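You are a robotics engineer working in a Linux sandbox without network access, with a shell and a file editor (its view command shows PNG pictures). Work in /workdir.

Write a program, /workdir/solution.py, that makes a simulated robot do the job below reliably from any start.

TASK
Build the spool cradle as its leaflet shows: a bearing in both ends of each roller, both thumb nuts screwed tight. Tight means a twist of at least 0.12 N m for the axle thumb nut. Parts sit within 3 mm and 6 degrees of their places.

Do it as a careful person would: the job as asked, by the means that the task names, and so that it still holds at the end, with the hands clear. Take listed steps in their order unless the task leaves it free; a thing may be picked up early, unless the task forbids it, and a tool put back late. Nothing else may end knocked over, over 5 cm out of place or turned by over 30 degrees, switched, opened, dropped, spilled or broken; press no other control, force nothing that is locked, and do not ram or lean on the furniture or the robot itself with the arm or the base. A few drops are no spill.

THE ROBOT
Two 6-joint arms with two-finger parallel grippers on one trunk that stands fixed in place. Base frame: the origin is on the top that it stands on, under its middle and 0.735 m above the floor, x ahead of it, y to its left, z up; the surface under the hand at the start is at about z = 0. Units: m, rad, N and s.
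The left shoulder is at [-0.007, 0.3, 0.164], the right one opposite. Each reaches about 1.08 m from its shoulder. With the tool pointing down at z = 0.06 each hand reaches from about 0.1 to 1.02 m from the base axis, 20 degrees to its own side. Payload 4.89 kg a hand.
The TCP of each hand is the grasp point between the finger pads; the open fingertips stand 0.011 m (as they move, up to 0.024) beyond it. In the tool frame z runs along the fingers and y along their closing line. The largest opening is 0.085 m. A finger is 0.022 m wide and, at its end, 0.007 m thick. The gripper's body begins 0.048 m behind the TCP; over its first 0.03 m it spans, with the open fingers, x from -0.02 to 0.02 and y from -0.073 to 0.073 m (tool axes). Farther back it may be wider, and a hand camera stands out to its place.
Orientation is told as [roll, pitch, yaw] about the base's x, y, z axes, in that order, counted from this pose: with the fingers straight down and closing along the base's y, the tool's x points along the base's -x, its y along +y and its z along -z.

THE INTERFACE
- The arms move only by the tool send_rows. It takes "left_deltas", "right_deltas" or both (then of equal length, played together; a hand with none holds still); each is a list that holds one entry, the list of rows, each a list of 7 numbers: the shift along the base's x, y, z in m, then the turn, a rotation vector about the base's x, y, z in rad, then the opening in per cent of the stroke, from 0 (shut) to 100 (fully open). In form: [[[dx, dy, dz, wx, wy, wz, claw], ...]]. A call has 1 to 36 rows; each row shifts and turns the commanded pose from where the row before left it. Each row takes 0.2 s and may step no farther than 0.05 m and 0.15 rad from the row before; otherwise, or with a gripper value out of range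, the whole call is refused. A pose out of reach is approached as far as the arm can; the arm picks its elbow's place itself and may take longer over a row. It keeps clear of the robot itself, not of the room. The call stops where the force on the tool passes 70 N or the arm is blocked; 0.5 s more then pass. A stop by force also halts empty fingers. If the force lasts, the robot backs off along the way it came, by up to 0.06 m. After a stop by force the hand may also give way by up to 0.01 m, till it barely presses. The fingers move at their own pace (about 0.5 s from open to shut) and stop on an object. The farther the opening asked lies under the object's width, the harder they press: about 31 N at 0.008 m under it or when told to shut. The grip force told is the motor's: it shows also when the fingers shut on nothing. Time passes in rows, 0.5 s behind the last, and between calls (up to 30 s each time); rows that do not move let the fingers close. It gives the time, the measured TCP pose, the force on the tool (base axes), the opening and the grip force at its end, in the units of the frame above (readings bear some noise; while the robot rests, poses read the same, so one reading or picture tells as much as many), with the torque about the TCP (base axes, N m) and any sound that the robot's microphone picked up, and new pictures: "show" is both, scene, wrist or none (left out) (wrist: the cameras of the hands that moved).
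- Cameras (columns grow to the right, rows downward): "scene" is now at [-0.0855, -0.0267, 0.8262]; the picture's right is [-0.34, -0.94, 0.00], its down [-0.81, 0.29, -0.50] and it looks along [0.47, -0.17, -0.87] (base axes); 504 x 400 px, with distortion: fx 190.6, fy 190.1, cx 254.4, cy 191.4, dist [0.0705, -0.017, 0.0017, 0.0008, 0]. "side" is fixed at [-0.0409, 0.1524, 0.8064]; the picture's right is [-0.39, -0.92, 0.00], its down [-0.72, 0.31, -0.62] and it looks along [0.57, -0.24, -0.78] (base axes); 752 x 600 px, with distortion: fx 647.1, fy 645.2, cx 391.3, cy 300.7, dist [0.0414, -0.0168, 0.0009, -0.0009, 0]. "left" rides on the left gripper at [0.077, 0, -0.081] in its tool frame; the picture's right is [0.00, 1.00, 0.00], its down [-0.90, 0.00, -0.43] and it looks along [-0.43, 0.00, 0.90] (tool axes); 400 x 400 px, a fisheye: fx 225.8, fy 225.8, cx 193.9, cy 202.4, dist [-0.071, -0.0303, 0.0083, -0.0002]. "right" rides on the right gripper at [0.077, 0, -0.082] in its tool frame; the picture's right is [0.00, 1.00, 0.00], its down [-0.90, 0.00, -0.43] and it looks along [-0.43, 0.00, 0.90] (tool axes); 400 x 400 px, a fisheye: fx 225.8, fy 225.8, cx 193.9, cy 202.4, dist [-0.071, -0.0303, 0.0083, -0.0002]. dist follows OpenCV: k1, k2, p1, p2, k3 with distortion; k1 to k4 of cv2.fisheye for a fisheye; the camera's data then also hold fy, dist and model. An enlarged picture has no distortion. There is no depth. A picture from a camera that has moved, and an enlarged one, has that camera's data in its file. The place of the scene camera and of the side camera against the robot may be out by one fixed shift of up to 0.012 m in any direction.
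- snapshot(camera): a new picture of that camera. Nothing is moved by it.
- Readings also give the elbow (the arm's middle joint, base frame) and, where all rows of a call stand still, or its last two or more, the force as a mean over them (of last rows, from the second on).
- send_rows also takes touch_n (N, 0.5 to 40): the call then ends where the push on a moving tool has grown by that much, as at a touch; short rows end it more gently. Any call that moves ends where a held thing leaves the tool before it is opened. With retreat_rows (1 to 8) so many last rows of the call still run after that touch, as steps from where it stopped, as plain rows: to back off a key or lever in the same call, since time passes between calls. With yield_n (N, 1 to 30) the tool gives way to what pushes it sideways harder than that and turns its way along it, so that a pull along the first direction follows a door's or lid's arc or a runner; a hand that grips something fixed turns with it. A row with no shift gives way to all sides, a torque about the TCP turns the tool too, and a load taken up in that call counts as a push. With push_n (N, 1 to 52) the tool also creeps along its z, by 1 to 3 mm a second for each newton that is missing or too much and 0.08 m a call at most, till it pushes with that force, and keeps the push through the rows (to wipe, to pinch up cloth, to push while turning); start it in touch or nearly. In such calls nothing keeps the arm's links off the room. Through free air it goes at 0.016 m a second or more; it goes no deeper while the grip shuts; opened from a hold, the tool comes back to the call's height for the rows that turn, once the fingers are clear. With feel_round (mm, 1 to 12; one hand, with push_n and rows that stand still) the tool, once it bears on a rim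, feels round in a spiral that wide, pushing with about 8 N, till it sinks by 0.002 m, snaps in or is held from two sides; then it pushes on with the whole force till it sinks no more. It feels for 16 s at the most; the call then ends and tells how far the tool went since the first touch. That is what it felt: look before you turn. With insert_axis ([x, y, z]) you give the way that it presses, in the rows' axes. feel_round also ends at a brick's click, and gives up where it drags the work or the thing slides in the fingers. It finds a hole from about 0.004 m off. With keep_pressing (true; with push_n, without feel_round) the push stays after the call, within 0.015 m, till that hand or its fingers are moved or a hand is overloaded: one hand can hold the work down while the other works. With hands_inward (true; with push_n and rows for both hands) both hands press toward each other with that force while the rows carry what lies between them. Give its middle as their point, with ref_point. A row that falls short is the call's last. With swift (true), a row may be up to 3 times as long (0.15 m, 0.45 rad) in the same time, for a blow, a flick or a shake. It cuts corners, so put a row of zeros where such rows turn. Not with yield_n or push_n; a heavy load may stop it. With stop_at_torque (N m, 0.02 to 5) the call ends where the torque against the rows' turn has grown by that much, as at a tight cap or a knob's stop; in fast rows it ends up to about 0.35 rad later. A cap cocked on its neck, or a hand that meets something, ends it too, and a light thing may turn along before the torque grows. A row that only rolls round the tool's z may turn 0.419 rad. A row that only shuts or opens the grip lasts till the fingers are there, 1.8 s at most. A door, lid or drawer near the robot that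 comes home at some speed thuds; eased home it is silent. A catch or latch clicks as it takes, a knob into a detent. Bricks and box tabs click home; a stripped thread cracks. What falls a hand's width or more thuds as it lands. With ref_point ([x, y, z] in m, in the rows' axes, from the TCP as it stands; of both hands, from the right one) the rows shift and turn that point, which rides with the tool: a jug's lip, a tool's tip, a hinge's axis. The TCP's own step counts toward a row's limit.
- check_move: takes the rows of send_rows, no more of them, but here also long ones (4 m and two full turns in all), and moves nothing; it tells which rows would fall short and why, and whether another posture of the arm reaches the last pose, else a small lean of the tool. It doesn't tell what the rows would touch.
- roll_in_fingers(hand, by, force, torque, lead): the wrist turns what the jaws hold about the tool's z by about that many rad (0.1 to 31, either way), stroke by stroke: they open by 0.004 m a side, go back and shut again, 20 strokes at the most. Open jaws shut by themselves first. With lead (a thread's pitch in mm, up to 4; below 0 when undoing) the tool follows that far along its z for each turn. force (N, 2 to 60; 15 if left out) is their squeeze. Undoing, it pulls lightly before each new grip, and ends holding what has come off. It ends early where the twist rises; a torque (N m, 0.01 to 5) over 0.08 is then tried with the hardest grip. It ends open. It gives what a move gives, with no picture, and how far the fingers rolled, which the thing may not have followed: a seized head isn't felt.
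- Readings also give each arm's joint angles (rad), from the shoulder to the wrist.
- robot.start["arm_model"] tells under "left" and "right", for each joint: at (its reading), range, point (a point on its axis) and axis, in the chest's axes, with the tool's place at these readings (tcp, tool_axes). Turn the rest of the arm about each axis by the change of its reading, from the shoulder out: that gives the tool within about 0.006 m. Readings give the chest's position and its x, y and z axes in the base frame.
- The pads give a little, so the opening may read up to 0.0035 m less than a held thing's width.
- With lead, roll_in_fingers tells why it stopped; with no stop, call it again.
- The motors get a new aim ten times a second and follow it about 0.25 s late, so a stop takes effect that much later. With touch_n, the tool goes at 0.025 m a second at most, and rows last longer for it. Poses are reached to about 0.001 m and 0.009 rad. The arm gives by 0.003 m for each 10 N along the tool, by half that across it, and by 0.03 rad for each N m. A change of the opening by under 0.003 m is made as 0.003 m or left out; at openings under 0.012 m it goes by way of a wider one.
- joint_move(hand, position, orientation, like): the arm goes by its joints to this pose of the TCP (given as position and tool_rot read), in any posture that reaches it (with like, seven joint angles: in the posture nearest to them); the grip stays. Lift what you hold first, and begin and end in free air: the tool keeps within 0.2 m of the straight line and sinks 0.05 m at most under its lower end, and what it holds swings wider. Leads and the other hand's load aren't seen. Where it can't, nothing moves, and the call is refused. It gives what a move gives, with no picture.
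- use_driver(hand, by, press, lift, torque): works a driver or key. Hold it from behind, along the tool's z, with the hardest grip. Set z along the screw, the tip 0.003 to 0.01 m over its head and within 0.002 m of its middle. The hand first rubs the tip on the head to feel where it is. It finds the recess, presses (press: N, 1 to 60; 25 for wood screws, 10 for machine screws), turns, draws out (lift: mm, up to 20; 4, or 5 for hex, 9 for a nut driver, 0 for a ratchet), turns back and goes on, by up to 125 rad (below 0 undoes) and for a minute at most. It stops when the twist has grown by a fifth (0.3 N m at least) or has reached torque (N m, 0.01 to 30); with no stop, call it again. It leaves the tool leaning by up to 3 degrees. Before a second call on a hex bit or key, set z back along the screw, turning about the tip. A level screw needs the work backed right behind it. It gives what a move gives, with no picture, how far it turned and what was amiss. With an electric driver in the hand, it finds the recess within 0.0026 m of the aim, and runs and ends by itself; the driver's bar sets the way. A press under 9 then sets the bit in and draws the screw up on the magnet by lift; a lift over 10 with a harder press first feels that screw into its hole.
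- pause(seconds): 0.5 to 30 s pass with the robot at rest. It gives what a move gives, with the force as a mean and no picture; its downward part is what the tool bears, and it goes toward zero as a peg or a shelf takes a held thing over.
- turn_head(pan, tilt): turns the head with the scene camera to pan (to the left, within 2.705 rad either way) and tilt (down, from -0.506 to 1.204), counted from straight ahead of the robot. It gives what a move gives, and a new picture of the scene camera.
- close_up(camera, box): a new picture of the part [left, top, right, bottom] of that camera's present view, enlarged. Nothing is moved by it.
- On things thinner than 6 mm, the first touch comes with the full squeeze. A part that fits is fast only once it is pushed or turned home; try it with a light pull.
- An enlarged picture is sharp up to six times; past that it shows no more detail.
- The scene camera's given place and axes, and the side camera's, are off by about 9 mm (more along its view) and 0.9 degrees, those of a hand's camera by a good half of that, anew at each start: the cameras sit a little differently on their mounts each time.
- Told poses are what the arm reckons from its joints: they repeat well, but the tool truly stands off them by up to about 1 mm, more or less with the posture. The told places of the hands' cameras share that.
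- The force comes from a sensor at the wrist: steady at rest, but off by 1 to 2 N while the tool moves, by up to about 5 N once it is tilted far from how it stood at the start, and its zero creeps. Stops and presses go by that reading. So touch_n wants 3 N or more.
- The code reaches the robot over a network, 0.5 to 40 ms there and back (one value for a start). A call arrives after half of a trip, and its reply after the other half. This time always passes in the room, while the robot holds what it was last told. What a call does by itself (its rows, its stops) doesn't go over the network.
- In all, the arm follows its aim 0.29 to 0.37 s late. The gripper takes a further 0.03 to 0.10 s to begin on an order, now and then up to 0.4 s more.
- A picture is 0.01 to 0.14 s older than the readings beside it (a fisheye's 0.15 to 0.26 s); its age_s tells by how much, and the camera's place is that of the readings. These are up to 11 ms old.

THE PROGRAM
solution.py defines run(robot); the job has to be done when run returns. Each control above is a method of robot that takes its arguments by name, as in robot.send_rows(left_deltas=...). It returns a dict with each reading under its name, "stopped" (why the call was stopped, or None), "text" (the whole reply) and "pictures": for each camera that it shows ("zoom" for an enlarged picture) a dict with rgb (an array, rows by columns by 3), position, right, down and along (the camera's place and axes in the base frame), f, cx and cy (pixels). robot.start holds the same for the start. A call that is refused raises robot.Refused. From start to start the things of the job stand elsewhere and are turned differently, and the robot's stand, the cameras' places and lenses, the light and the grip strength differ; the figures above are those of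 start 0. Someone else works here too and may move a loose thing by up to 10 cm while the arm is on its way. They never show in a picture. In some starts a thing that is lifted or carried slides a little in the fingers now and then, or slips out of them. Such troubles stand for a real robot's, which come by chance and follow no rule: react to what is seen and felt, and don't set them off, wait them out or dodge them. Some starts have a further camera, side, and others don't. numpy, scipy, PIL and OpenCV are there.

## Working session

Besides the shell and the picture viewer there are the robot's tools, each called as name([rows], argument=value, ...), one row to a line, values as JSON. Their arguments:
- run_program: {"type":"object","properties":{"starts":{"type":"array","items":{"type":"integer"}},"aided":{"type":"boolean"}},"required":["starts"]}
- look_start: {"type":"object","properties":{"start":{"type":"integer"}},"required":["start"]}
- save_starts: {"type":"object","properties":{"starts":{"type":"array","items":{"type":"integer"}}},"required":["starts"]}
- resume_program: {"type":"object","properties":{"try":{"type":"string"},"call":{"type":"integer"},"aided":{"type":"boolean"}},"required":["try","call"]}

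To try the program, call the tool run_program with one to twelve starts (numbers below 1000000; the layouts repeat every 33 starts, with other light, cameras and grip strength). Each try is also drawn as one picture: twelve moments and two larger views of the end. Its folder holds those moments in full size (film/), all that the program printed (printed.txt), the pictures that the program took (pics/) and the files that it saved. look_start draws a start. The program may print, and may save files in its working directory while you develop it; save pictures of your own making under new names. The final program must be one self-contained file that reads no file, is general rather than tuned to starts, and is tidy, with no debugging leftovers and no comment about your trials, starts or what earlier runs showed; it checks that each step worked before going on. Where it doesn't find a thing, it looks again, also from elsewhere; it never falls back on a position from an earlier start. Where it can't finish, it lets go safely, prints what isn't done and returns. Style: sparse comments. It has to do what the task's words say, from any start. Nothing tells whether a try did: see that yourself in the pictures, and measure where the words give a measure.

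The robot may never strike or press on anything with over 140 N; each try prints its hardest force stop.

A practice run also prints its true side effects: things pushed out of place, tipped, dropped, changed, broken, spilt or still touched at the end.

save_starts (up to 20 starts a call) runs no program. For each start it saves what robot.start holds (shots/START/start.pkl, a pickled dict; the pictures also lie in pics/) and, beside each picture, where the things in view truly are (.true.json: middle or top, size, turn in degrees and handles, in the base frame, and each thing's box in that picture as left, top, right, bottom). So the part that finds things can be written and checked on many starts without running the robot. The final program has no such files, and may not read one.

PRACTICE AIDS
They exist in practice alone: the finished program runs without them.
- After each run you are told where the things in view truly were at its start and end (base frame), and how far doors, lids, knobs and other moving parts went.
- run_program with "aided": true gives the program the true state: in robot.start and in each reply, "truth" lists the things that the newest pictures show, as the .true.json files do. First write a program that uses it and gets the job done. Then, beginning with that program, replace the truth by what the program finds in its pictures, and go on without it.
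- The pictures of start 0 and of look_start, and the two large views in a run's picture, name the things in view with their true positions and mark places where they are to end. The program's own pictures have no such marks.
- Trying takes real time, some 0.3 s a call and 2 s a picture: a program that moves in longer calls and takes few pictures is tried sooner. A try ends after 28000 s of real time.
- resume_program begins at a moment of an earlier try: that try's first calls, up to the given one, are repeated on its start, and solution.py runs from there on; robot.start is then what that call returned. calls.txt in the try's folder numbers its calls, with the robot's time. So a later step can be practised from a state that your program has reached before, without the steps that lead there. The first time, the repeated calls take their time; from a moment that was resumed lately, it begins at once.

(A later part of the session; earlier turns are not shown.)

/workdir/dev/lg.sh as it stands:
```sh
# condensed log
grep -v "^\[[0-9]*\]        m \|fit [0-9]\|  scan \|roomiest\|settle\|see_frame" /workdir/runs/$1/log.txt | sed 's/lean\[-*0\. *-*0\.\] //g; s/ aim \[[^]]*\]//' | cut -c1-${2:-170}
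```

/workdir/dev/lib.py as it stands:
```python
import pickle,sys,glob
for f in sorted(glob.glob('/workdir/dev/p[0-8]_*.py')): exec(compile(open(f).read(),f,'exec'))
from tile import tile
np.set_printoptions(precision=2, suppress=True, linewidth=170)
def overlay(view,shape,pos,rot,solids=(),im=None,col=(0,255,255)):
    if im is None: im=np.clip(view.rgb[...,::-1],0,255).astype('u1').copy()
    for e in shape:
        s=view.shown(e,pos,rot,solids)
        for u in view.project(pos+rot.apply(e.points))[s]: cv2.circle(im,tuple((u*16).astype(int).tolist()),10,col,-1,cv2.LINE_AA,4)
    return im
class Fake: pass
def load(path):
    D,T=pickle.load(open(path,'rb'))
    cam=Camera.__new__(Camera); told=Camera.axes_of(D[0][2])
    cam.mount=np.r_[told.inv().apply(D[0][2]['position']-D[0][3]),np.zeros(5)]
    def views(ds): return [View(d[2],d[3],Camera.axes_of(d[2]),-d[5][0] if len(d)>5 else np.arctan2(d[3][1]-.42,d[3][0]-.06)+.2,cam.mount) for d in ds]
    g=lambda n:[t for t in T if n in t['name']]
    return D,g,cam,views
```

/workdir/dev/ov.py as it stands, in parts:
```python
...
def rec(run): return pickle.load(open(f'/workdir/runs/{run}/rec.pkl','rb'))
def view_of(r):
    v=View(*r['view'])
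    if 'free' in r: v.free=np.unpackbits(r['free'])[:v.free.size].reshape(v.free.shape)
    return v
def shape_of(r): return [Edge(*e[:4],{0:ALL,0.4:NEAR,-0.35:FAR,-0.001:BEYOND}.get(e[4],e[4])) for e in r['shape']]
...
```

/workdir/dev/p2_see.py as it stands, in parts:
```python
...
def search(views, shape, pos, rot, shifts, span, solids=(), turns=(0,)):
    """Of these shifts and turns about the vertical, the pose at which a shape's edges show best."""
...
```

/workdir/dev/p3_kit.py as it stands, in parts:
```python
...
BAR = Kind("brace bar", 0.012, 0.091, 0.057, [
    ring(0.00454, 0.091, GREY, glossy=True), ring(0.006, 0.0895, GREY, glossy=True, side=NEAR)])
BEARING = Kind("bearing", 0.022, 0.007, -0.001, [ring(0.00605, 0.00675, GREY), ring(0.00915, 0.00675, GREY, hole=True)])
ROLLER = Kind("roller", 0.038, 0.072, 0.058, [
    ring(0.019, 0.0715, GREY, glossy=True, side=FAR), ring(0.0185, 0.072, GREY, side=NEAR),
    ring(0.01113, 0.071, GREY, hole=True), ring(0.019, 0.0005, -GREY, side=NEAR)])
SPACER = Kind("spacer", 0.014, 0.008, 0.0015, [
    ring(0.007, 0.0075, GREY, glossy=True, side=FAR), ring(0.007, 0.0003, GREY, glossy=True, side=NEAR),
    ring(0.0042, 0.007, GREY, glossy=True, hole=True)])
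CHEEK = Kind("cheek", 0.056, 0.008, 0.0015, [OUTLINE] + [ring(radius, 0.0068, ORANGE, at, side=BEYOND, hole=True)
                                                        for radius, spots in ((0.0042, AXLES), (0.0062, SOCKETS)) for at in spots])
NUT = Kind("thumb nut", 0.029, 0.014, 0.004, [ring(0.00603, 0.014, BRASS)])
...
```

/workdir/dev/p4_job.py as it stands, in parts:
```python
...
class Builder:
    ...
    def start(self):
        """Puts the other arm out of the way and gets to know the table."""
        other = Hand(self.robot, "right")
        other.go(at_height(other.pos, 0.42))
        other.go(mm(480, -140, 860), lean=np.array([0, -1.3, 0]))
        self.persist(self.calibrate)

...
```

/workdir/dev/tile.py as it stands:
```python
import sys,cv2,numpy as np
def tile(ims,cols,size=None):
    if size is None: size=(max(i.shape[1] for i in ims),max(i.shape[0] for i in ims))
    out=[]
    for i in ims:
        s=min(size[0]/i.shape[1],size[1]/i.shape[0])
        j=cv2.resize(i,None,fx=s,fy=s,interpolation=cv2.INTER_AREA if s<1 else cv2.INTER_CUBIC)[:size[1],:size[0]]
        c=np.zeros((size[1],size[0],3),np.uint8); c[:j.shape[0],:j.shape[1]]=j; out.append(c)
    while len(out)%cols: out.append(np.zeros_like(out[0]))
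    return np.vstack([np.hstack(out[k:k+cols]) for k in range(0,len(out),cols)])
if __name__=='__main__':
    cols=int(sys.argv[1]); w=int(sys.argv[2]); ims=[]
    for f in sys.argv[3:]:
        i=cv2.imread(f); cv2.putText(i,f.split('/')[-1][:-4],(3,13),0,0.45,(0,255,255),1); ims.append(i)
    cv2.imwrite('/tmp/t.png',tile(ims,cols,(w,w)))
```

```bash
cd /workdir; for r in 3; do echo "== $r"; sh dev/lg.sh 038_start$r 125 | grep "DROP\|!!\|TRUTH\|stray\|muster\|put_down\|heard" | grep -v "injected" | sed 's/ | .*//; s/ pos \[/ [/; s/ F \[.*//; s/see_stray [a-z ]*\[/ss [/' | head -150; done
```

```text
== 3
[41] ## DROP brace bar [ 479.3 -137.   209.2] open 0.0
[55]    TRUTH bar[650 -77  51]/0 bar[538 -91   6]/90
[61]    muster brace bar [ 15. -15.   8.] -> False 
[65]    ss [538. -92.   0.] -> [(brace bar [537.1 -91.4   0. ] 0.6884), 0.7945] 
[65]    stray brace bar [6] -> (brace bar [537.1 -91.4   0. ] 0.6884) 
[69] >> put_down
[90]    TRUTH bar[650 -77  51]/0 bar[522 -81  46]/0
[96]    muster brace bar [ 15. -15.   8.] -> True 
[125] ## DROP brace bar [648.6 -78.  208.4] open 0.0
[139]    TRUTH bar[649 -77  51]/0 bar[ 490 -184   54]/0
[143]    muster brace bar [-15. -15.   8.] -> True 
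[171] ## DROP bearing [583.9 -55.5 151.8] open 0.0
[185]    TRUTH bearing[677  17  15]/0 bearing[637  29  15]/0 bearing[665 -23  15]/0 bearing[633  -9  15]/49
[194] !! the hand did not get through (out of reach) [ 140.2 -329.9  151.5]
[208]    TRUTH bearing[677  17  15]/0 bearing[637  29  15]/0 bearing[665 -23  15]/0 bearing[633  -9  15]/49
[217] !! the hand did not get through (out of reach) [ 159.  -374.6  151.5]
[231]    TRUTH bearing[677  17  15]/0 bearing[637  29  15]/0 bearing[665 -23  15]/0 bearing[633  -9  15]/49
[241]    muster bearing [44. 10. 11.] -> False 
[244]    ss [628. -10.  11.] -> [(bearing [633.7  -7.   11. ] 3.0600), 0.7512] 
[246]    ss [ 468. -192.    0.] -> [(bearing [ 473.7 -179.7    0. ] 1.2600), 0.6259] 
[248]    ss [628. -70.   5.] -> [(bearing [616.5 -59.    5. ] 3.0600), 0.5101] 
[250]    ss [ 510. -176.    8.] -> [(bearing [ 498.5 -188.8    8. ] 0.3600), 0.4207] 
[252]    ss [622.  66.   0.] -> [(bearing [633.   55.8   0. ] 1.2600), 0.6115] 
[252]    stray bearing [6] -> (bearing [633.7  -7.   11. ] 3.0600) 
[257] !! the fingers missed the bearing [635.5  -7.   40. ]
[271]    TRUTH bearing[677  17  15]/0 bearing[637  29  15]/0 bearing[665 -23  15]/0 bearing[644 -10   9]/0
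[291]    muster bearing [44. 10. 11.] -> False 
[294]    ss [638. -10.   5.] -> [(bearing [643.7  -8.3   5. ] None), 0.8624] 
[296]    ss [ 506. -176.    8.] -> [(bearing [ 493.2 -187.5    8. ] 0.1800), 0.4405] 
[298]    ss [450.   4.   8.] -> [(bearing [462.3  -8.8   8. ] 2.3400), 0.6076] 
[300]    ss [666.   8.   5.] -> [(bearing [677.   17.6   5. ] None), 0.8617] 
[300]    stray bearing [6] -> (bearing [643.7  -8.3   5. ] None) 
[304] >> put_down
[325]    TRUTH bearing[677  18  15]/0 bearing[637  30  15]/0 bearing[665 -23  15]/0 bearing[521 -82   4]/0
[337]    muster bearing [44. 10. 11.] -> True 
[340]    ss [ 506. -174.    8.] -> [(bearing [ 493.2 -181.5    8. ] 3.0600), 0.4640] 
[342]    ss [450.   4.   8.] -> [(bearing [462.3  -8.8   8. ] 2.3400), 0.6259] 
[344]    ss [626. -70.   5.] -> [(bearing [613.2 -60.4   5. ] 1.2600), 0.5493] 
[346]    ss [652.  68.   0.] -> [(bearing [639.2  55.2   0. ] 1.2600), 0.7249] 
[348]    ss [ 536. -212.    0.] -> [(bearing [ 540.4 -199.7    0. ] 2.7000), 0.4454] 
[348]    stray bearing [6] -> None 
[397] ## DROP bearing [ 457.5 -166.8  151.7] open 0.0
[411]    TRUTH bearing[677  18  15]/0 bearing[ 483 -219    4]/0 bearing[ 528 -171   15]/1 bearing[521 -82   4]/0
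[423]    muster bearing [-44.  10.  11.] -> False 
[426]    ss [626. -70.   5.] -> [(bearing [613.2 -60.4   5. ] 2.3400), 0.5530] 
[428]    ss [626.  70.   0.] -> [(bearing [633.   57.2   0. ] 1.2600), 0.6485] 
[430]    ss [ 428. -100.    0.] -> [(bearing [ 440.3 -112.8    0. ] 1.8000), 0.4085] 
[432]    ss [ 444. -158.    8.] -> [(bearing [ 452.3 -170.8    8. ] 2.1600), 0.4926] 
[434]    ss [ 464. -204.    0.] -> [(bearing [ 476.3 -215.5    0. ] 2.8800), 0.6963] 
[434]    stray bearing [6] -> None 
[477] ## DROP roller [ 419.  -197.2  207.8] open 0.0
[491]    TRUTH bearing[ 446 -140   15]/0 bearing[ 483 -219    4]/0 bearing[ 528 -170   15]/1 bearing[521 -82   4]/0 roller[27
[497]    muster roller [44. 10. 11.] -> False 
[500]    ss [280.  26.   0.] -> [(roller [274.5   9.1   0. ] None), 0.9192] 
[502]    ss [ 412. -256.    0.] -> [(roller [ 415.6 -254.7    0. ] 2.0900), 0.8199] 
[504]    ss [628. -66.   5.] -> [(roller [624.8 -55.6   5. ] 2.8500), 0.3555] 
[504]    stray roller [6] -> (roller [ 415.6 -254.7    0. ] 2.0900) 
[507] >> put_down
[528]    TRUTH bearing[ 446 -140   15]/0 bearing[ 483 -219    4]/0 bearing[ 528 -170   15]/1 bearing[521 -82   4]/0 roller[27
[536]    muster roller [44. 10. 11.] -> False 
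[539]    ss [ 216. -156.    0.] -> [(roller [ 221.9 -161.5    0. ] 0.4750), 0.7692] 
[541]    ss [280.  26.   0.] -> [(roller [274.5   9.1   0. ] None), 0.9284] 
[543]    ss [628. -66.   5.] -> [(roller [638.4 -64.7   5. ] 2.8500), 0.3679] 
[543]    stray roller [6] -> (roller [ 221.9 -161.5    0. ] 0.4750) 
[547] >> put_down
[568]    TRUTH 
[572]    muster roller [44. 10. 11.] -> True 
[606] ## DROP roller [ 499.4 -217.4  207.5] open 0.0
[620]    TRUTH bearing[ 446 -140   15]/0 bearing[ 483 -219    4]/0 bearing[ 528 -170   15]/0 bearing[521 -82   4]/0 roller[ 5
[624] !! the hand did not get through (stopped in row 6 (left hand): the force on the tool passed its limit at 84 N (the read
[639]    TRUTH bearing[ 446 -140   15]/0 bearing[ 483 -219    4]/0 bearing[ 528 -170   15]/0 bearing[521 -82   4]/0 roller[ 5
[643]    muster roller [-44.  10.  11.] -> False 
[646]    ss [ 514. -186.    8.] -> [(roller [ 529. -171.    8.] None), 0.9526] 
[648]    ss [ 658. -232.    0.] -> [(roller [ 663.9 -230.7    0. ] 1.7100), 0.8334] 
[650]    ss [ 524. -146.    0.] -> [(roller [ 527.6 -165.2    0. ] None), 0.6361] 
[652]    ss [630. -66.   5.] -> [(roller [622.2 -60.1   5. ] 2.9450), 0.3598] 
[652]    stray roller [6] -> (roller [ 663.9 -230.7    0. ] 1.7100) 
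[655] >> put_down
[676]    TRUTH bearing[ 446 -140   15]/0 bearing[ 483 -219    4]/0 bearing[ 528 -170   15]/0 bearing[521 -82   4]/0 roller[ 5
[682]    muster roller [-44.  10.  11.] -> False 
[685]    ss [316.   2.   0.] -> [(roller [319.6   1.    0. ] 1.1400), 0.8556] 
[687]    ss [ 538. -186.    8.] -> [(roller [ 527.9 -171.     8. ] None), 0.9391] 
[689]    ss [ 518. -148.    8.] -> [(roller [ 528.4 -167.2    8. ] None), 0.7675] 
[691]    ss [628. -66.   5.] -> [(roller [638.4 -62.4   5. ] 2.8500), 0.3759] 
[691]    stray roller [6] -> (roller [319.6   1.    0. ] 1.1400) 
[695] >> put_down
[716]    TRUTH bearing[ 446 -140   15]/0 bearing[ 483 -219    4]/0 bearing[ 528 -170   15]/0 bearing[521 -82   4]/0 roller[ 5
[718]    muster roller [-44.  10.  11.] -> True 
[751] >> put_down
[753] ## DROP bearing [ 479.1 -223.9  118.5] open 0.0
[767]    TRUTH bearing[ 446 -140   15]/0 bearing[ 478 -215    4]/0 bearing[ 529 -170   15]/0 bearing[521 -82   4]/0
[783]    muster bearing [44. 10. 76.] -> True 
[788] !! the bearing is not between the fingers [519.5 -83.7  25.3]
[802]    TRUTH bearing[ 446 -140   15]/0 bearing[ 478 -215    4]/0 bearing[ 529 -170   15]/0 bearing[471 -65   4]/0
[815] !! the hand did not get through (out of reach) [ 152.5 -355.4  151.6]
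[829]    TRUTH bearing[ 446 -140   15]/0 bearing[ 478 -215    4]/0 bearing[ 529 -170   15]/0 bearing[471 -65   4]/0
[841]    muster bearing [44. 10. 76.] -> True 
[844]    ss [ 470. -178.   26.] -> [(bearing [ 458.5 -165.7   26. ] 0.9000), 0.6461] 
[846]    ss [ 470. -192.    8.] -> [(bearing [ 481.  -204.8    8. ] 2.7000), 0.7562] 
[848]    ss [ 486. -156.    8.] -> [(bearing [ 498.3 -168.8    8. ] 1.8000), 0.5053] 
[850]    ss [736.  36.   0.] -> [(bearing [740.4  29.8   0. ] 0.1800), 0.0535] 
[852]    ss [620.  66.   0.] -> [(bearing [631.   55.8   0. ] 1.4400), 0.6474] 
[854]    ss [506.  72.   0.] -> [(bearing [517.   84.3   0. ] 1.6200), 0.4006] 
[856]    ss [628. -70.   5.] -> [(bearing [616.5 -63.    5. ] 1.0800), 0.5000] 
[856]    stray bearing [6] -> (bearing [ 481.  -204.8    8. ] 2.7000) 
[860] !! the fingers missed the bearing [ 480.8 -205.    34. ]
[874]    TRUTH bearing[ 446 -140   15]/0 bearing[ 478 -215    4]/0 bearing[ 529 -170   15]/0 bearing[471 -65   4]/0
[894]    muster bearing [44. 10. 76.] -> True 
[897]    ss [ 574. -286.    0.] -> [(bearing [ 578.4 -298.8    0. ] 1.6200), 0.1072] 
[899]    ss [ 494. -148.    8.] -> [(bearing [ 495.7 -137.     8. ] 1.2600), 0.6395] 
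[901]    ss [ 612. -286.    0.] -> [(bearing [ 599.2 -298.8    0. ] 1.4400), 0.0869] 
[903]    ss [450.   4.   8.] -> [(bearing [462.3  -8.8   8. ] 2.3400), 0.5974] 
[905]    ss [626. -70.   5.] -> [(bearing [613.2 -60.4   5. ] 0.0000), 0.5576] 
[907]    ss [132.  22.   0.] -> [(bearing [119.2   9.2   0. ] 0.0000), 0.8505] 
[909]    ss [ 450. -198.    0.] -> [(bearing [ 462.3 -206.8    0. ] 1.4400), 0.4084] 
[911]    ss [ 474. -180.    8.] -> [(bearing [ 474.4 -186.2    8. ] 1.0800), 0.6566] 
[913]    ss [628.  68.   0.] -> [(bearing [637.6  55.2   0. ] 1.2600), 0.7352] 
[913]    stray bearing [6] -> (bearing [119.2   9.2   0. ] 0.0000) 
[918] !! the fingers missed the bearing [129.4   9.3  25.6]
[932]    TRUTH bearing[ 446 -140   15]/0 bearing[ 478 -215    4]/0 bearing[ 529 -170   15]/0 bearing[471 -65   4]/0
[948]    muster bearing [44. 10. 76.] -> False 
[951]    ss [ 562. -276.    0.] -> [(bearing [ 550.5 -288.8    0. ] 0.7200), 0.0877] 
[953]    ss [ 360. -262.    0.] -> [(bearing [ 356.4 -274.8    0. ] 3.0600), 0.3436] 
[955]    ss [ 510. -268.    0.] -> [(bearing [ 501.2 -278.2    0. ] 2.8800), 0.0766] 
[957]    ss [ 476. -162.    8.] -> [(bearing [ 464.5 -157.6    8. ] 3.0600), 0.6483] 
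[959]    ss [450.   4.   8.] -> [(bearing [462.3  -8.8   8. ] 2.3400), 0.6169] 
[961]    ss [510.   4.   8.] -> [(bearing [501.2  -8.8   8. ] 0.9000), 0.6120] 
[961]    stray bearing [6] -> None 
[987] !! no bearing is to be seen [ 528.1 -170.1  152.2]
[1001]    TRUTH bearing[ 446 -140   15]/0 bearing[ 478 -215    4]/0 bearing[ 529 -170   15]/0 bearing[ 529 -170   80]/1
[1012] !! the hand did not get through (out of reach) [ 163.9 -357.2  151. ]
[1026]    TRUTH bearing[ 446 -140   15]/0 bearing[ 478 -215    4]/0 bearing[ 529 -170   15]/0 bearing[ 529 -170   80]/1
[1037] !! the hand did not get through (out of reach) [ 154.2 -358.6  151.9]
[1051]    TRUTH bearing[ 446 -140   15]/0 bearing[ 478 -215    4]/0 bearing[ 529 -170   15]/0 bearing[ 529 -170   80]/1
[1061]    muster bearing [-44.  10.  76.] -> False 
[1064]    ss [ 470. -178.   26.] -> [(bearing [ 461.2 -168.4   26. ] 0.5400), 0.6702] 
[1066]    ss [ 486. -156.    8.] -> [(bearing [ 498.3 -168.8    8. ] 2.1600), 0.4658] 
[1068]    ss [ 498. -182.   26.] -> [(bearing [ 490.5 -189.5   26. ] 2.1600), 0.7254] 
[1070]    ss [ 472. -192.    8.] -> [(bearing [ 481.6 -204.8    8. ] 2.7000), 0.7452] 
[1072]    ss [618.  66.   0.] -> [(bearing [630.3  55.8   0. ] 1.4400), 0.5994] 
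[1074]    ss [534.  76.   0.] -> [(bearing [523.8  84.3   0. ] 1.6200), 0.3811] 
[1076]    ss [424.  76.   0.] -> [(bearing [412.5  88.3   0. ] 1.2600), 0.4214] 
[1076]    stray bearing [6] -> None 
[1076] !! no bearing is to be seen [423.5 153.1 152.6]
[1090]    TRUTH bearing[ 446 -140   15]/0 bearing[ 478 -215    4]/0 bearing[ 529 -170   15]/0 bearing[ 529 -170   80]/1
[1104]    muster bearing [-44.  10.  76.] -> True 
[1107]    ss [ 606. -284.    0.] -> [(bearing [ 599.8 -296.8    0. ] 2.1600), 0.0900] 
[1109]    ss [130.  62.   0.] -> [(bearing [118.5  49.2   0. ] 0.0000), 0.8140] 
[1111]    ss [450.   4.   8.] -> [(bearing [462.3  -8.8   8. ] 2.3400), 0.6285] 
[1113]    ss [798.  -4.   0.] -> [(bearing [810.3 -15.5   0. ] 2.5200), 0.4463] 
```

```bash
cd /workdir; grep -n "^\[62[0-4]\]" runs/038_start3/log.txt | cut -c1-330 | grep -v TRUTH; grep "^\[\(41[1-9]\|42[0-3]\|76[7-9]\|77.\|78[0-3]\|105.\|106[01]\)\]" runs/038_start3/log.txt | grep -v TRUTH | cut -c1-60,130-420| grep "survey"; grep "^\[\(41[1-9]\|42[0-3]\|105.\|106[01]\)\]" runs/038_start3/log.txt | grep "fit\|roomi\|scan" | cut -c1-100; cat dev/ov.py dev/pl.py
```

```text
430:[620]    scan 110
431:[620]    survey [6] -> [6] (frame [ 480. -164.    0.] lean[-0. -0.] yaw-21.0)(rack [640. -24.   0.] lean[0. 0.] yaw162.0)thumb nut[414. -73.] thumb nut[158.   8.] roller[ 660. -209.] roller[ 674. -268.] spacer[271. -99.] spacer[ 349. -114.] bearing[520. -82.] bearing[ 117. -357.] bearing[ 566. -225.] cheek[480.   8.]
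432:[620]    roomiest [[ 660. -209.   58.], -1.6728, 0] room 22.0
433:[622]      fit 111 see moved [0.2 0.4 0. ] [0. 0. 0.] support 0.09 
434:[622]    roomiest [[ 674. -268.   58.], -1.4530, 0] room 25.1
435:[624]      @ send_rows {} ['stops so far: 1, the hardest at 84 N', 'stopped in row 6 (left hand): the force on the tool passed its limit at 84 N (the readings are from after the stop); the commanded pose is now the measured one'] [0.6672, -0.2561, 0.0197] [2.6, 0.2, 6.3] [0.01, -0.14, -0.05] 0.0518
436:[624] !! the hand did not get through (stopped in row 6 (left hand): the force on the tool passed its limit at 84 N (the readings are from after the stop); the commanded pose is now the measured one) pos [ 667.2 -256.1   19.7] aim [ 667.2 -256.1   19.7] F [2.6 0.2 6.3] open 51.8 stopped in row
437:[624] >> recover roller [-44.  10.  11.] 2
[411]    survey [6] -> [6] (frame [ 482. -164.    0.] lean[-t[414. -74.] thumb nut[158.   7.] roller[ 290. -197.] roller[274.   6.] spacer[ 348. -114.] spacer[270. -99.] bearing[520. -82.] cheek[480.   8.]
[767]    survey [6] -> [6] (frame [ 480. -164.    0.] lean[-t[414. -73.] thumb nut[158.   7.] spacer[270. -99.] spacer[ 348. -114.] bearing[519. -82.] bearing[ 566. -236.] bearing[128.  67.] bearing[ 484. -210.] cheek[480.   8.]
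[1051]    survey [6] -> [6] (frame [ 482. -166.    0.] lean[ut[414. -73.] thumb nut[158.   7.] spacer[271. -99.] spacer[ 349. -114.] spacer[ 479. -199.] cheek[482.   6.]
[411]    scan 73
[411]    roomiest [[622.2 -10.9  10. ], -1.2206, 0] room 4.0
[413]      fit 74 see moved [ 0.2 -0.   0. ] [0. 0. 0.] support 0.43 
[413]    roomiest [[662.1 -23.8  10. ], -2.7828, 0] room 4.3
[415]      fit 75 see moved [-0.1  0.1  0. ] [0. 0. 0.] support 0.33 
[415]    roomiest [[635.2  29.1  10. ], -1.1601, 0] room 5.0
[417]      fit 76 see moved [ 0.1 -0.4  0. ] [0. 0. 0.] support 0.39 
[417]    roomiest [[675.1  16.1  10. ], -1.1549, 0] room 5.0
[419]      fit 77 see moved [-0.   0.2  0. ] [0. 0. 0.] support 1.00 
[419]    roomiest [[520.  -82.    1.5], -1.9116, 0] room 18.9
[421]      fit 78 see moved [0.  0.2 0. ] [0. 0. 0.] support 1.00 
[421]    roomiest [[ 444.5 -138.9  107. ], -1.5265, 0] room 13.1
[423]      fit 79 see moved [ 0.1 -0.1  0. ] [0. 0. 0.] support 0.14 
[1051]    scan 193
[1051]    roomiest [[622.2 -10.9  10. ], -1.2206, 0] room 4.0
[1053]      fit 194 see moved [-0.   0.1  0. ] [0. 0. 0.] support 0.42 
[1053]    roomiest [[662.1 -23.8  10. ], -2.7828, 0] room 4.3
[1055]      fit 195 see moved [0.  0.2 0. ] [0. 0. 0.] support 0.43 
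[1055]    roomiest [[635.2  29.1  10. ], -1.1601, 0] room 5.0
[1057]      fit 196 see moved [-0.2 -0.   0. ] [0. 0. 0.] support 0.41 
[1057]    roomiest [[675.1  16.1  10. ], -1.1549, 0] room 5.0
[1059]      fit 197 see moved [ 0.2 -0.2  0. ] [0. 0. 0.] support 0.36 
[1059]    roomiest [[ 444.5 -140.9  107. ], -1.5286, 0] room 13.1
[1061]      fit 198 see moved [-0.1 -0.6  0. ] [0. 0. 0.] support 0.18 
# python3 dev/ov.py RUN idx... : overlays of recorded fits
import os; sys_=__import__('sys'); sys_.path.insert(0,'/workdir/dev')
from lib import *
def rec(run): return pickle.load(open(f'/workdir/runs/{run}/rec.pkl','rb'))
def view_of(r):
    v=View(*r['view'])
    if 'free' in r: v.free=np.unpackbits(r['free'])[:v.free.size].reshape(v.free.shape)
    return v
def shape_of(r): return [Edge(*e[:4],{0:ALL,0.4:NEAR,-0.35:FAR,-0.001:BEYOND}.get(e[4],e[4])) for e in r['shape']]
def draw(r):
    v=view_of(r); im=overlay(v,shape_of(r),r['after'][0],r['after'][1],r['solids'])
    return im
if __name__=='__main__':
    R=rec(sys.argv[1]); size=int(sys.argv[2]); ims=[]
    for i in sys.argv[3:]:
        raw=i.endswith('r'); r=R[int(i.rstrip('r'))]
        im=r['view'][0]['rgb'][...,::-1].copy() if raw else draw(r)
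        cv2.putText(im,i+' '+r['who'],(3,18),0,.7,(0,255,255),2); ims.append(im)
    cv2.imwrite('/tmp/t.png',tile(ims,min(len(ims),1600//size),(size,size)))
import sys; exec(open('/workdir/dev/lib.py').read())
def surveys(run):
    R=pickle.load(open('/workdir/runs/%s/rec.pkl'%run,'rb'))
    mount=[r for r in R if 'view' in r][-1]['view'][4]
    return [(r,[View(*v[:4],mount) for v in r['views']]) for r in R if r['who']=='survey']
if __name__=='__main__':
    ims=[]
    for a in sys.argv[1:]:
        run,i=a.split(':'); r,views=surveys(run)[int(i)]
        p=Plan(views); ims.append(np.clip(p.rgb[::-1,:,::-1]*110,0,255).astype('u1')[40:520,20:660])
    cv2.imwrite('/tmp/t.png',np.vstack([np.hstack(ims[i:i+2]) for i in range(0,len(ims),2)]))
```

```bash
cd /workdir; grep -n "^ *62[1-5]\b" runs/038_start3/calls.txt | cut -c1-700; python3 dev/pl.py 038_start3:5 038_start3:9 038_start3:12 038_start7:-1
```

```text
621:621 1007.9 s send_rows
622:622 1007.9 s close_up
623:623 1009.2 s send_rows
624:624 1011.1 s send_rows
625:625 1012.1 s send_rows
```

View /tmp/t.png

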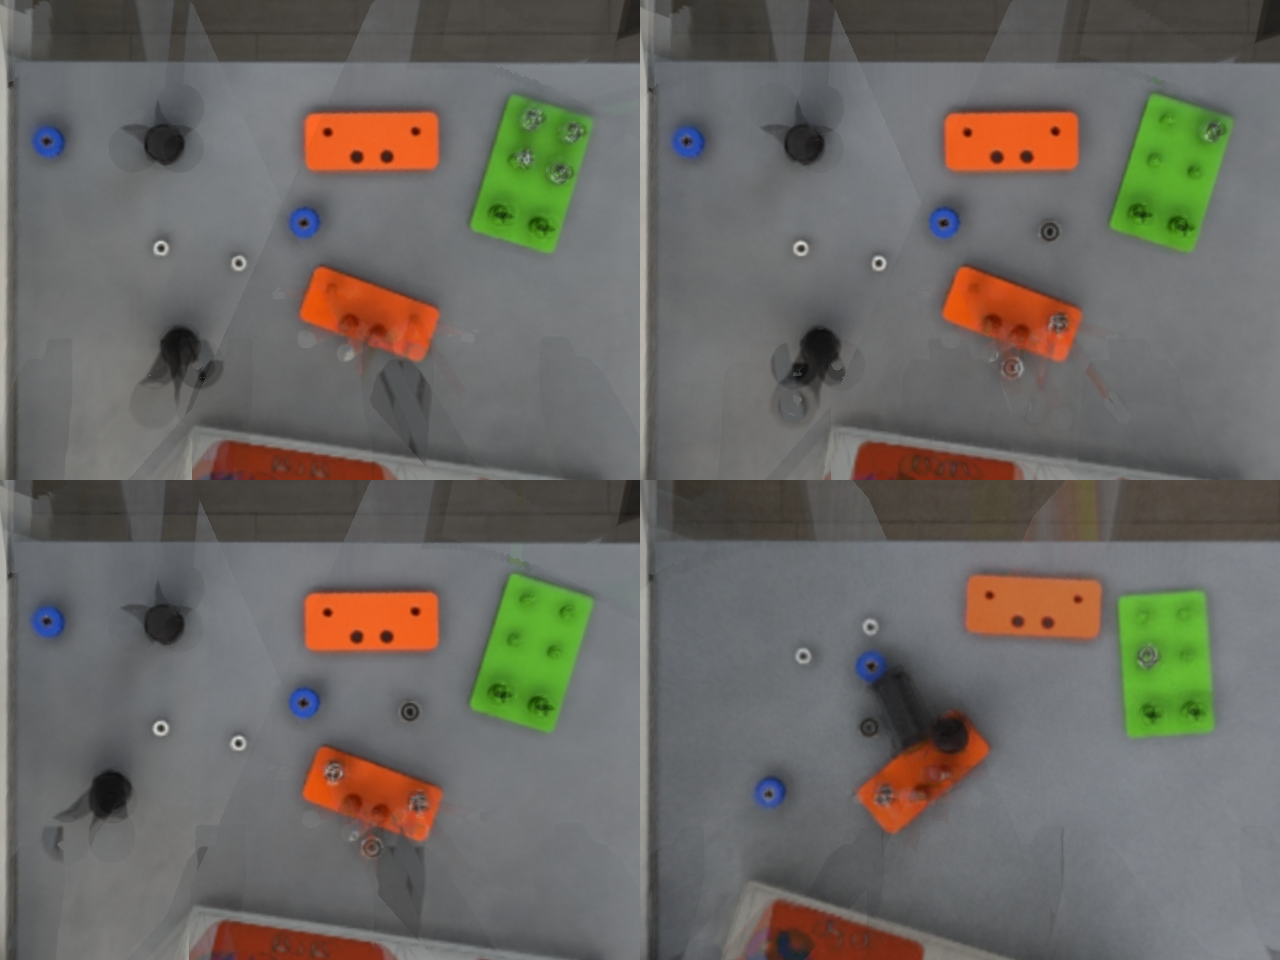

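```bash
cd /workdir; python3 - <<'EOF'
import pickle,numpy as np,glob
s=pickle.load(open(glob.glob('shots/*/start.pkl')[0],'rb'))
sh=np.add(s['chest position'],s['arm_model']['left']['point'][0]); print(sh, s['arm_model']['left']['point'])
def ceil(p):
    span=np.sqrt(np.hypot(*(np.array(p)-sh[:2]))**2-.133**2)-.1
    return sh[2]-.242+np.sqrt(max(.81**2-span**2,0))
for p in [(.674,-.268),(.667,-.256),(.66,-.209),(.661,-.23),(.664,-.231),(.69,-.2),(.6,-.3),(.7,-.15),(.75,-.1),(.78,0)]: print(p,round(ceil(p),3))
EOF
ls runs/038_start3/ runs/038_start3/film | head -30; grep -h "settle\|lower" runs/031_start44/log.txt | head -4 | cut -c1-150
```

```text
[0.06   0.42   0.1639] [[0.06, 0.42, 0.0], [0.0102, 0.2913, 0.0], [0.0102, 0.2913, 0.0], [0.1418, 0.3808, 0.4153], [0.5061, 0.2397, 0.3832], [0.4602, 0.1213, 0.3832], [0.5537, 0.0858, 0.2831]]
(0.674, -0.268) -0.078
(0.667, -0.256) 0.056
(0.66, -0.209) 0.205
(0.661, -0.23) 0.157
(0.664, -0.231) 0.147
(0.69, -0.2) 0.161
(0.6, -0.3) 0.1
(0.7, -0.15) 0.236
(0.75, -0.1) 0.219
(0.78, 0) 0.287
runs/038_start3/:
calls.txt
film
film.png
log.txt
pics
printed.txt
rec.pkl
solution.py
state_1076.pkl
state_116.pkl
state_1165.pkl
state_143.pkl
state_161.pkl
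state_31.pkl
state_348.pkl
state_385.pkl
state_434.pkl
state_467.pkl
state_572.pkl
state_593.pkl
state_718.pkl
state_738.pkl
state_783.pkl
state_96.pkl
state_961.pkl
state_987.pkl

runs/038_start3/film:
00_0s.png
[35]    lower 0.0620 5 [  0.    0.  -23.7] -> 0.0618 pos [ 621.  -218.1   85.5] aim [ 620.6 -218.5   85.4] F [ 0.1 -0.1  0.8] open 24.4 
[37]    settle [ 620.9 -218.4   62. ] -> None pos [ 621.  -218.1   85.5] aim [ 620.9 -218.4   85.7] F [ 0.2 -0.2  0.9] open 24.4 
[44]    settle [ 407.  -148.8   38. ] -1.8392 [-0. -0. -0.] [  0.4  -0.  -80.6] -> None pos [ 407.  -148.   118.7] aim [ 407.1 -148.4  118.6] F [-0.2 
[45]    lower 0.0040 8 [  0.4  -0.  -80.6] -> 0.0079 pos [ 407.2 -148.1   88.5] aim [ 407.1 -148.4   88.5] F [-0.4  0.2  1.4] open 12.0 stopped in row
```

```bash
cd /workdir; ls shots; python3 - <<'EOF'
import json,glob,numpy as np,pickle
def ceil(p):
    span=np.sqrt(np.hypot(p[0]-.06,p[1]-.42)**2-.133**2)-.1
    return .164-.242+np.sqrt(max(.81**2-span**2,0))
for d in sorted(glob.glob('shots/*'),key=lambda d:int(d.split('/')[1])):
    T={}
    for f in glob.glob(d+'/pics/*.true.json'):
        j=json.load(open(f)); j=j if isinstance(j,list) else j.get('things',j)
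        for t in j:
            c=t.get('centre') or t.get('middle'); T[(t['name'],tuple(c))]=t
    parts=[(ceil(c),n,c) for (n,c) in T if any(k in n for k in('bar','roller','nut','spacer','cheek','frame'))]
    r=[(c,t['yaw']) for (n,c),t in T.items() if 'rack' in n]; fr=[(c,t['yaw']) for (n,c),t in T.items() if 'frame' in n]
    m=min(parts); print(d[6:],'rack',r[0][0][:2],round(r[0][1]),'frame',fr[0][0][:2],round(fr[0][1]),'%.3f'%ceil(fr[0][0]),'| worst %.3f'%m[0],m[1],m[2][:2], 'xmin %.3f'%min(p[2][0] for p in parts),'ymin %.3f'%min(p[2][1] for p in parts))
EOF
```

```text
0
1
10
11
2
3
4
5
6
7
8
9
0 rack (0.648, -0.073) 169 frame (0.33, -0.197) 162 0.507 | worst 0.332 brace bar (0.659, -0.125) xmin 0.187 ymin -0.280
1 rack (0.625, -0.031) 168 frame (0.456, -0.16) -135 0.477 | worst 0.382 axle spacer (0.567, -0.17) xmin 0.167 ymin -0.206Traceback (most recent call last):
  File "<stdin>", line 13, in <module>
IndexError: list index out of range
```

```bash
cd /workdir; python3 - <<'EOF'
import json,glob,numpy as np,pickle
def ceil(p):
    span=np.sqrt(np.hypot(p[0]-.06,p[1]-.42)**2-.133**2)-.1
    return .164-.242+np.sqrt(max(.81**2-span**2,0))
for d in sorted(glob.glob('shots/*'),key=lambda d:int(d.split('/')[1])):
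    T={}
    for f in glob.glob(d+'/pics/*.true.json'):
        j=json.load(open(f)); j=j if isinstance(j,list) else j.get('things',j)
        for t in j:
            c=t.get('centre') or t.get('middle'); T[(t['name'],tuple(c))]=t
    parts=sorted((round(ceil(c),3),n.split()[-1],c[:2]) for (n,c) in T if any(k in n for k in('bar','roller','nut','spacer','cheek','frame')))
    r=[(c[:2],round(t['yaw'])) for (n,c),t in T.items() if 'rack' in n]; fr=[(c[:2],round(t['yaw'])) for (n,c),t in T.items() if 'frame' in n]
    s=pickle.load(open(d+'/start.pkl','rb'))
    print(d[6:],'rack',r[:1],'frame',fr[:1],'| worst',parts[0], 'xmin %.3f'%min(p[2][0] for p in parts),'ymin %.3f'%min(p[2][1] for p in parts), s['arm_model']['left']['point'][0], np.round(s['chest position'],3))
EOF
```

```text
0 rack [((0.648, -0.073), 169)] frame [((0.33, -0.197), 162)] | worst (np.float64(0.332), 'bar', (0.659, -0.125)) xmin 0.187 ymin -0.280 [0.06, 0.42, 0.0] [ 0.    -0.     0.164]
1 rack [((0.625, -0.031), 168)] frame [((0.456, -0.16), -135)] | worst (np.float64(0.382), 'spacer', (0.567, -0.17)) xmin 0.167 ymin -0.206 [0.06, 0.42, 0.0] [-0.    -0.     0.164]
2 rack [] frame [((0.449, -0.113), 10)] | worst (np.float64(0.358), 'bar', (0.603, -0.159)) xmin 0.174 ymin -0.182 [0.06, 0.42, 0.0] [-0.    -0.     0.164]
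3 rack [((0.644, -0.024), 164)] frame [((0.48, -0.164), -20)] | worst (np.float64(0.392), 'bar', (0.65, -0.077)) xmin 0.159 ymin -0.200 [0.06, 0.42, 0.0] [ 0.    -0.     0.164]
4 rack [((0.658, -0.029), -162)] frame [((0.553, -0.172), -16)] | worst (np.float64(0.35), 'bar', (0.692, -0.069)) xmin 0.220 ymin -0.218 [0.06, 0.42, 0.0] [0.    0.    0.164]
5 rack [((0.605, -0.025), 152)] frame [((0.326, -0.176), 170)] | worst (np.float64(0.408), 'roller', (0.511, -0.191)) xmin 0.166 ymin -0.191 [0.06, 0.42, 0.0] [-0.     0.     0.164]
6 rack [((0.624, -0.146), -167)] frame [((0.449, -0.193), -101)] | worst (np.float64(0.248), 'bar', (0.656, -0.189)) xmin 0.172 ymin -0.217 [0.06, 0.42, 0.0] [-0.     0.     0.164]
7 rack [((0.637, -0.036), -176)] frame [((0.421, -0.166), 46)] | worst (np.float64(0.373), 'bar', (0.662, -0.083)) xmin 0.177 ymin -0.176 [0.06, 0.42, 0.0] [-0.     0.     0.164]
8 rack [((0.656, -0.091), 147)] frame [((0.499, -0.093), 105)] | worst (np.float64(0.324), 'bar', (0.647, -0.144)) xmin 0.207 ymin -0.201 [0.06, 0.42, 0.0] [-0.    -0.     0.164]
9 rack [] frame [((0.4, -0.108), 1)] | worst (np.float64(0.371), 'bar', (0.639, -0.111)) xmin 0.168 ymin -0.237 [0.06, 0.42, 0.0] [-0.     0.     0.164]
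10 rack [((0.621, -0.127), -166)] frame [((0.379, -0.089), 0)] | worst (np.float64(0.283), 'bar', (0.653, -0.169)) xmin 0.184 ymin -0.187 [0.06, 0.42, 0.0] [-0.     0.     0.164]
11 rack [((0.654, -0.177), 164)] frame [((0.386, -0.152), 54)] | worst (np.float64(0.157), 'bar', (0.661, -0.23)) xmin 0.161 ymin -0.230 [0.06, 0.42, 0.0] [-0.     0.     0.164]
```

```bash
cd /workdir; for r in 7; do echo "== $r"; sh dev/lg.sh 038_start$r 225 | grep "DROP\|!!\|TRUTH\|stray\|muster\|put_down\|heard" | grep -v "injected" | sed 's/ | .*//; s/ pos \[/ [/; s/ F \[.*//; s/see_stray [a-z ]*\[/ss [/' | cut -c1-120 | sed -n 1,62p; done; grep -n "^\[\(45\|46\|47\).\]" runs/038_start7/log.txt | grep roomi | cut -c1-100 | head
```

```text
== 7
[31] !! the camera could not be calibrated on the frame [523.9  19.  200.2]
[44]    TRUTH bar[662 -83  51]/0 bar[620 -86  51]/0
[71] ## DROP brace bar [ 422.4 -208.9  208.4] open 0.0
[85]    TRUTH bar[662 -83  51]/0 bar[ 401 -276    6]/90
[91]    muster brace bar [ 15. -15.   8.] -> False 
[94]    ss [ 398. -276.    0.] -> [(brace bar [ 400.  -275.4    0. ] 0.3323), 0.7694] 
[94]    stray brace bar [6] -> (brace bar [ 400.  -275.4    0. ] 0.3323) 
[98] >> put_down
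[119]    TRUTH 
[125]    muster brace bar [ 15. -15.   8.] -> True 
[159] ## DROP brace bar [ 420.9 -186.3  148.5] open 0.0
[173]    TRUTH bar[ 422 -187   54]/0 bar[ 442 -165   54]/180
[179]    muster brace bar [-15. -15.   8.] -> True 
[206] ## DROP bearing [560.3 -84.9 151.4] open 0.0
[220]    TRUTH bearing[655  14  15]/0 bearing[613  12  15]/0 bearing[658 -27  15]/0 bearing[616 -30  15]/0
[236]    muster bearing [44. 10. 11.] -> True 
[285] ## DROP bearing [ 383.8 -189.5  152. ] open 0.0
[299]    TRUTH bearing[655  14  15]/0 bearing[ 383 -190  111]/15 bearing[ 445 -127   14]/0 bearing[616 -30  15]/0
[317]    muster bearing [-44.  10.  11.] -> False 
[320]    ss [ 134. -184.    0.] -> [(bearing [ 121.2 -190.2    0. ] 2.8800), 0.5555] 
[322]    ss [578.  -6.   0.] -> [(bearing [578.4   6.3   0. ] 1.6200), 0.5150] 
[324]    ss [472.  20.   8.] -> [(bearing [481.6   7.2   8. ] 1.9800), 0.4851] 
[326]    ss [504. -18.   0.] -> [(bearing [496.5  -5.7   0. ] 1.2600), 0.5242] 
[328]    ss [638. -84.   5.] -> [(bearing [625.2 -83.6   5. ] 2.8800), 0.5783] 
[328]    stray bearing [6] -> None 
[382] ## DROP roller [ 428.9 -131.   209. ] open 0.0
[396]    TRUTH bearing[340 -99   4]/0 bearing[ 366 -192   15]/7 bearing[ 430 -132   15]/0 bearing[616 -30  15]/0 roller[
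[400] !! the hand did not get through (out of reach) [ 588.5 -329.2   51.9]
[415]    TRUTH bearing[340 -99   4]/0 bearing[ 366 -192   15]/7 bearing[ 430 -132   15]/0 bearing[616 -30  15]/0 roller[
[419]    muster roller [44. 10. 11.] -> False 
[422]    ss [504. -34.   0.] -> [(roller [496.2 -53.2   0. ] None), 0.9180] 
[424]    ss [482. -70.   0.] -> [(roller [494.7 -52.7   0. ] None), 0.9596] 
[426]    ss [640. -80.   5.] -> [(roller [648.2 -74.1   5. ] 0.0950), 0.4128] 
[428]    ss [480. -38.   0.] -> [(roller [495.  -52.6   0. ] None), 0.9510] 
[430]    ss [ 422. -178.    8.] -> [(roller [ 418.8 -163.     8. ] None), 0.5551] 
[430]    stray roller [6] -> None 
[449] !! no roller is to be seen [ 436.2 -149.4  149. ]
[463]    TRUTH bearing[340 -99   4]/0 bearing[ 367 -205   15]/6 bearing[ 437 -150   15]/0 bearing[616 -30  15]/0 roller[
[465]    muster roller [-44.  10.  11.] -> False 
[468]    ss [ 418. -160.    8.] -> [(roller [ 398.8 -145.     8. ] 1.9000), 0.8851] 
[470]    ss [642. -80.   5.] -> [(roller [647.9 -74.1   5. ] 0.0950), 0.4147] 
[470]    stray roller [6] -> (roller [ 398.8 -145.     8. ] 1.9000) 
[475] !! the fingers missed the roller [ 400.9 -147.2  121.8]
[476] !! the hand did not get through (out of reach) [ 398.9 -145.7  129.2]
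[490]    TRUTH bearing[340 -99   4]/0 bearing[ 357 -170   15]/6 bearing[ 426 -116   15]/0 bearing[616 -30  15]/0 roller[
[492]    muster roller [-44.  10.  11.] -> False 
[495]    ss [ 394. -106.    0.] -> [(roller [ 383.9 -107.     0. ] 1.9000), 0.7806] 
[497]    ss [630. -82.   5.] -> [(roller [647.3 -73.8   5. ] 0.0950), 0.4023] 
[497]    stray roller [6] -> (roller [ 383.9 -107.     0. ] 1.9000) 
[502] !! the fingers missed the roller [ 385.8 -109.5   77.6]
[503] !! the hand did not get through (out of reach) [ 384.3 -106.2  127.9]
[517]    TRUTH bearing[340 -99   4]/0 bearing[ 354 -165   15]/6 bearing[ 421 -108   15]/0 bearing[616 -30  15]/0 roller[
[519]    muster roller [-44.  10.  11.] -> False 
[522]    ss [402. -98.   0.] -> [(roller [ 421.6 -108.1    0. ] None), 0.6853] 
[524]    ss [644. -78.   5.] -> [(roller [647.6 -72.1   5. ] 0.0950), 0.4176] 
[526]    ss [368. -70.   0.] -> [(roller [371.6 -82.4   0. ] 1.9950), 0.7039] 
[526]    stray roller [6] -> None 
[526] !! no roller is to be seen [367.9   7.  153.3]
[540]    TRUTH bearing[340 -99   4]/0 bearing[ 354 -165   15]/6 bearing[ 421 -108   15]/0 bearing[616 -30  15]/0 roller[
[542]    muster roller [-44.  10.  11.] -> False 
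[545]    ss [400. -98.   0.] -> [(roller [ 419.6 -108.1    0. ] None), 0.6621] 
[547]    ss [636. -80.   5.] -> [(roller [648.7 -74.1   5. ] 0.0950), 0.4009] 
329:[463]    roomiest [[ 366.5 -201.8   69. ], -0.3663, 0] room 16.0
336:[470]    roomiest [[ 396.5 -138.2   18. ], -1.2416, 0.8000] room -17.7
337:[470]    roomiest [[ 396.5 -138.2   18. ], -1.2416, 0] room -14.4
338:[470]    roomiest [[ 398.8 -145.    18. ], -1.2416, 0.4000] room -17.0
339:[470]    roomiest [[ 398.8 -145.    18. ], -2.8124, 0] room -5.4
```

```bash
cd /workdir; head -8 runs/038_start7/log.txt | cut -c1-200; cat dev/lib.py | head -30; cat > dev/t19.py <<'EOF'
import sys; sys.path.insert(0,'/workdir/dev')
from ov import *
import collections
out=collections.defaultdict(list)
for run in ['031_start36','031_start44','031_start1','031_start38','031_start40','031_start42','035_start36','038_start2','038_start5','038_start3','038_start7']:
    for i,r in enumerate(rec(run)):
        if r['who']=='see':
            sh=shape_of(r); k=[k for k in (BAR,BEARING,ROLLER,SPACER,NUT,CHEEK) if len(k.shape)==len(sh) and np.allclose(k.shape[0].points[0],sh[0].points[0])][0]
            v=view_of(r); s=search([v],k.shape,*r['after'][:2],np.zeros((1,3)),0.0004).support
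            out[k.name].append((round(r['after'][2],2),round(s,2),run[-2:]+':%d'%i))
for k,l in out.items():
    l.sort(); lo=[x for x in l if x[0]<0.68]; hi=[x for x in l if x[0]>=0.68]
    print(k,'low',len(lo),[(float(a),float(b)) for a,b,c in lo[-12:]],'max s',max([b for a,b,c in lo],default=0),'| high',len(hi),np.sort([b for a,b,c in hi])[:8])
EOF
python3 dev/t19.py
```

```text
[14]    scan 0
[14]    survey [6] -> [6] (frame [504.  16.   0.] lean[0. 0.] yaw0.0)(rack [628. -38.   0.] lean[-0. -0.] yaw-180.0)thumb nut[345. -45.] thumb nut[ 245. -162.] roller[ 181. -174.] roller[498. -55.] be
[31]    calibrate [8] [[5], [5], [5]] [504.  16.   0.] lean[0. 0.] yaw0.0 -> ([503.5  21.7   0. ] lean[0. 0.] yaw-2.7 1.0000) [  -5.1  -28.4 -119.3    3.7    0.6    7.7    3.1   -1.4]
[31]    survey [6] -> [6] (frame [ 420. -166.    0.] lean[0. 0.] yaw48.0)(rack [634. -36.   0.] lean[-0. -0.] yaw-177.0)thumb nut[344. -44.] thumb nut[ 240. -164.] roller[ 174. -176.] roller[495. -53.
[31] !! the camera could not be calibrated on the frame pos [523.9  19.  200.2] aim [523.8  18.8 200. ] F [-0.2 -0.2  0. ] open 85.3 
[44]    TRUTH bar[662 -83  51]/0 bar[620 -86  51]/0 | frame[ 421 -166   55]/0 bearing[655  14  15]/0 bearing[613  12  15]/0 bearing[658 -27  15]/0 bearing[616 -30  15]/0 roller[ 177 -176   36]/0 space
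[44]    scan 2
[44]    survey [6] -> [6] (frame [ 420. -164.    0.] lean[0. 0.] yaw48.0)(rack [634. -36.   0.] lean[-0. -0.] yaw-177.0)thumb nut[344. -43.] thumb nut[ 240. -164.] roller[ 174. -176.] roller[496. -53.
import pickle,sys,glob
for f in sorted(glob.glob('/workdir/dev/p[0-8]_*.py')): exec(compile(open(f).read(),f,'exec'))
from tile import tile
np.set_printoptions(precision=2, suppress=True, linewidth=170)
def overlay(view,shape,pos,rot,solids=(),im=None,col=(0,255,255)):
    if im is None: im=np.clip(view.rgb[...,::-1],0,255).astype('u1').copy()
    for e in shape:
        s=view.shown(e,pos,rot,solids)
        for u in view.project(pos+rot.apply(e.points))[s]: cv2.circle(im,tuple((u*16).astype(int).tolist()),10,col,-1,cv2.LINE_AA,4)
    return im
class Fake: pass
def load(path):
    D,T=pickle.load(open(path,'rb'))
    cam=Camera.__new__(Camera); told=Camera.axes_of(D[0][2])
    cam.mount=np.r_[told.inv().apply(D[0][2]['position']-D[0][3]),np.zeros(5)]
    def views(ds): return [View(d[2],d[3],Camera.axes_of(d[2]),-d[5][0] if len(d)>5 else np.arctan2(d[3][1]-.42,d[3][0]-.06)+.2,cam.mount) for d in ds]
    g=lambda n:[t for t in T if n in t['name']]
    return D,g,cam,views
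brace bar low 78 [(0.52, 0.91), (0.52, 0.91), (0.52, 0.91), (0.54, 0.86), (0.55, 0.85), (0.58, 0.77), (0.58, 0.78), (0.6, 0.77), (0.6, 0.77), (0.6, 0.78), (0.62, 0.77), (0.62, 0.77)] max s 0.91 | high 69 [0.46 0.49 0.49 0.49 0.49 0.5  0.5  0.51]
bearing low 95 [(0.42, 0.28), (0.42, 0.38), (0.43, 0.26), (0.43, 0.27), (0.43, 0.27), (0.44, 0.28), (0.45, 0.25), (0.46, 0.26), (0.46, 0.27), (0.5, 0.31), (0.53, 0.29), (0.67, 0.63)] max s 0.63 | high 90 [0.67 0.68 0.92 0.93 0.95 0.95 0.95 0.96]
roller low 27 [(0.1, 0.1), (0.13, 0.13), (0.14, 0.08), (0.14, 0.14), (0.15, 0.13), (0.16, 0.11), (0.2, 0.07), (0.2, 0.14), (0.22, 0.07), (0.26, 0.05), (0.27, 0.08), (0.36, 0.1)] max s 0.14 | high 40 [0.61 0.66 0.67 0.71 0.71 0.71 0.72 0.73]
spacer low 0 [] max s 0 | high 16 [0.8  0.84 0.85 0.85 0.86 0.86 0.86 0.86]
cheek low 0 [] max s 0 | high 8 [0.93 0.93 0.94 0.95 0.96 0.96 0.97 0.97]
thumb nut low 2 [(0.0, 0.02), (0.65, 0.7)] max s 0.7 | high 16 [0.89 0.96 0.98 0.98 0.98 0.98 0.98 0.98]
```

```bash
cd /workdir; grep "fit [0-9]* see " runs/038_start5/log.txt | cut -c1-90 | sed 's/moved.*support//' | tr '\n' ' '; python3 dev/ov.py 038_start5 320 $(grep "fit [0-9]* see " runs/038_start5/log.txt | awk '{print $3, $NF}' | sort -k2 -n | awk '$2>0.5{print $1}' | sed -n '1p;3p;6p;9p;12p;14p;16p;17p;18p;19p')
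```

```text
[33]      fit 2 see  0.95  [36]      fit 3 see  0.89  [56]      fit 5 see  0.92  [58]      fit 6 see  0.95  [60]      fit 7 see  0.97  [63]      fit 8 see  0.85  [83]      fit 10 see  0.92  [85]      fit 11 see  0.15  [87]      fit 12 see  0.16  [92]      fit 13 see  0.95  [95]      fit 14 see  0.95  [124]      fit 19 see  0.58  [126]      fit 20 see  0.11  [128]      fit 21 see  0.20  [149]      fit 23 see  0.60  [151]      fit 24 see  0.09  [153]      fit 25 see  0.28  [174]      fit 27 see  0.62  [176]      fit 28 see  0.08  [183]      fit 29 see  0.14  [199]      fit 31 see  0.62  [201]      fit 32 see  0.14  [206]      fit 33 see  0.11  [222]      fit 35 see  0.58  [224]      fit 36 see  0.14  [226]      fit 37 see  0.22  [247]      fit 39 see  0.60  [249]      fit 40 see  0.17  [251]      fit 41 see  0.29  [272]      fit 43 see  0.60  [274]      fit 44 see  0.17  [276]      fit 45 see  0.25  
```

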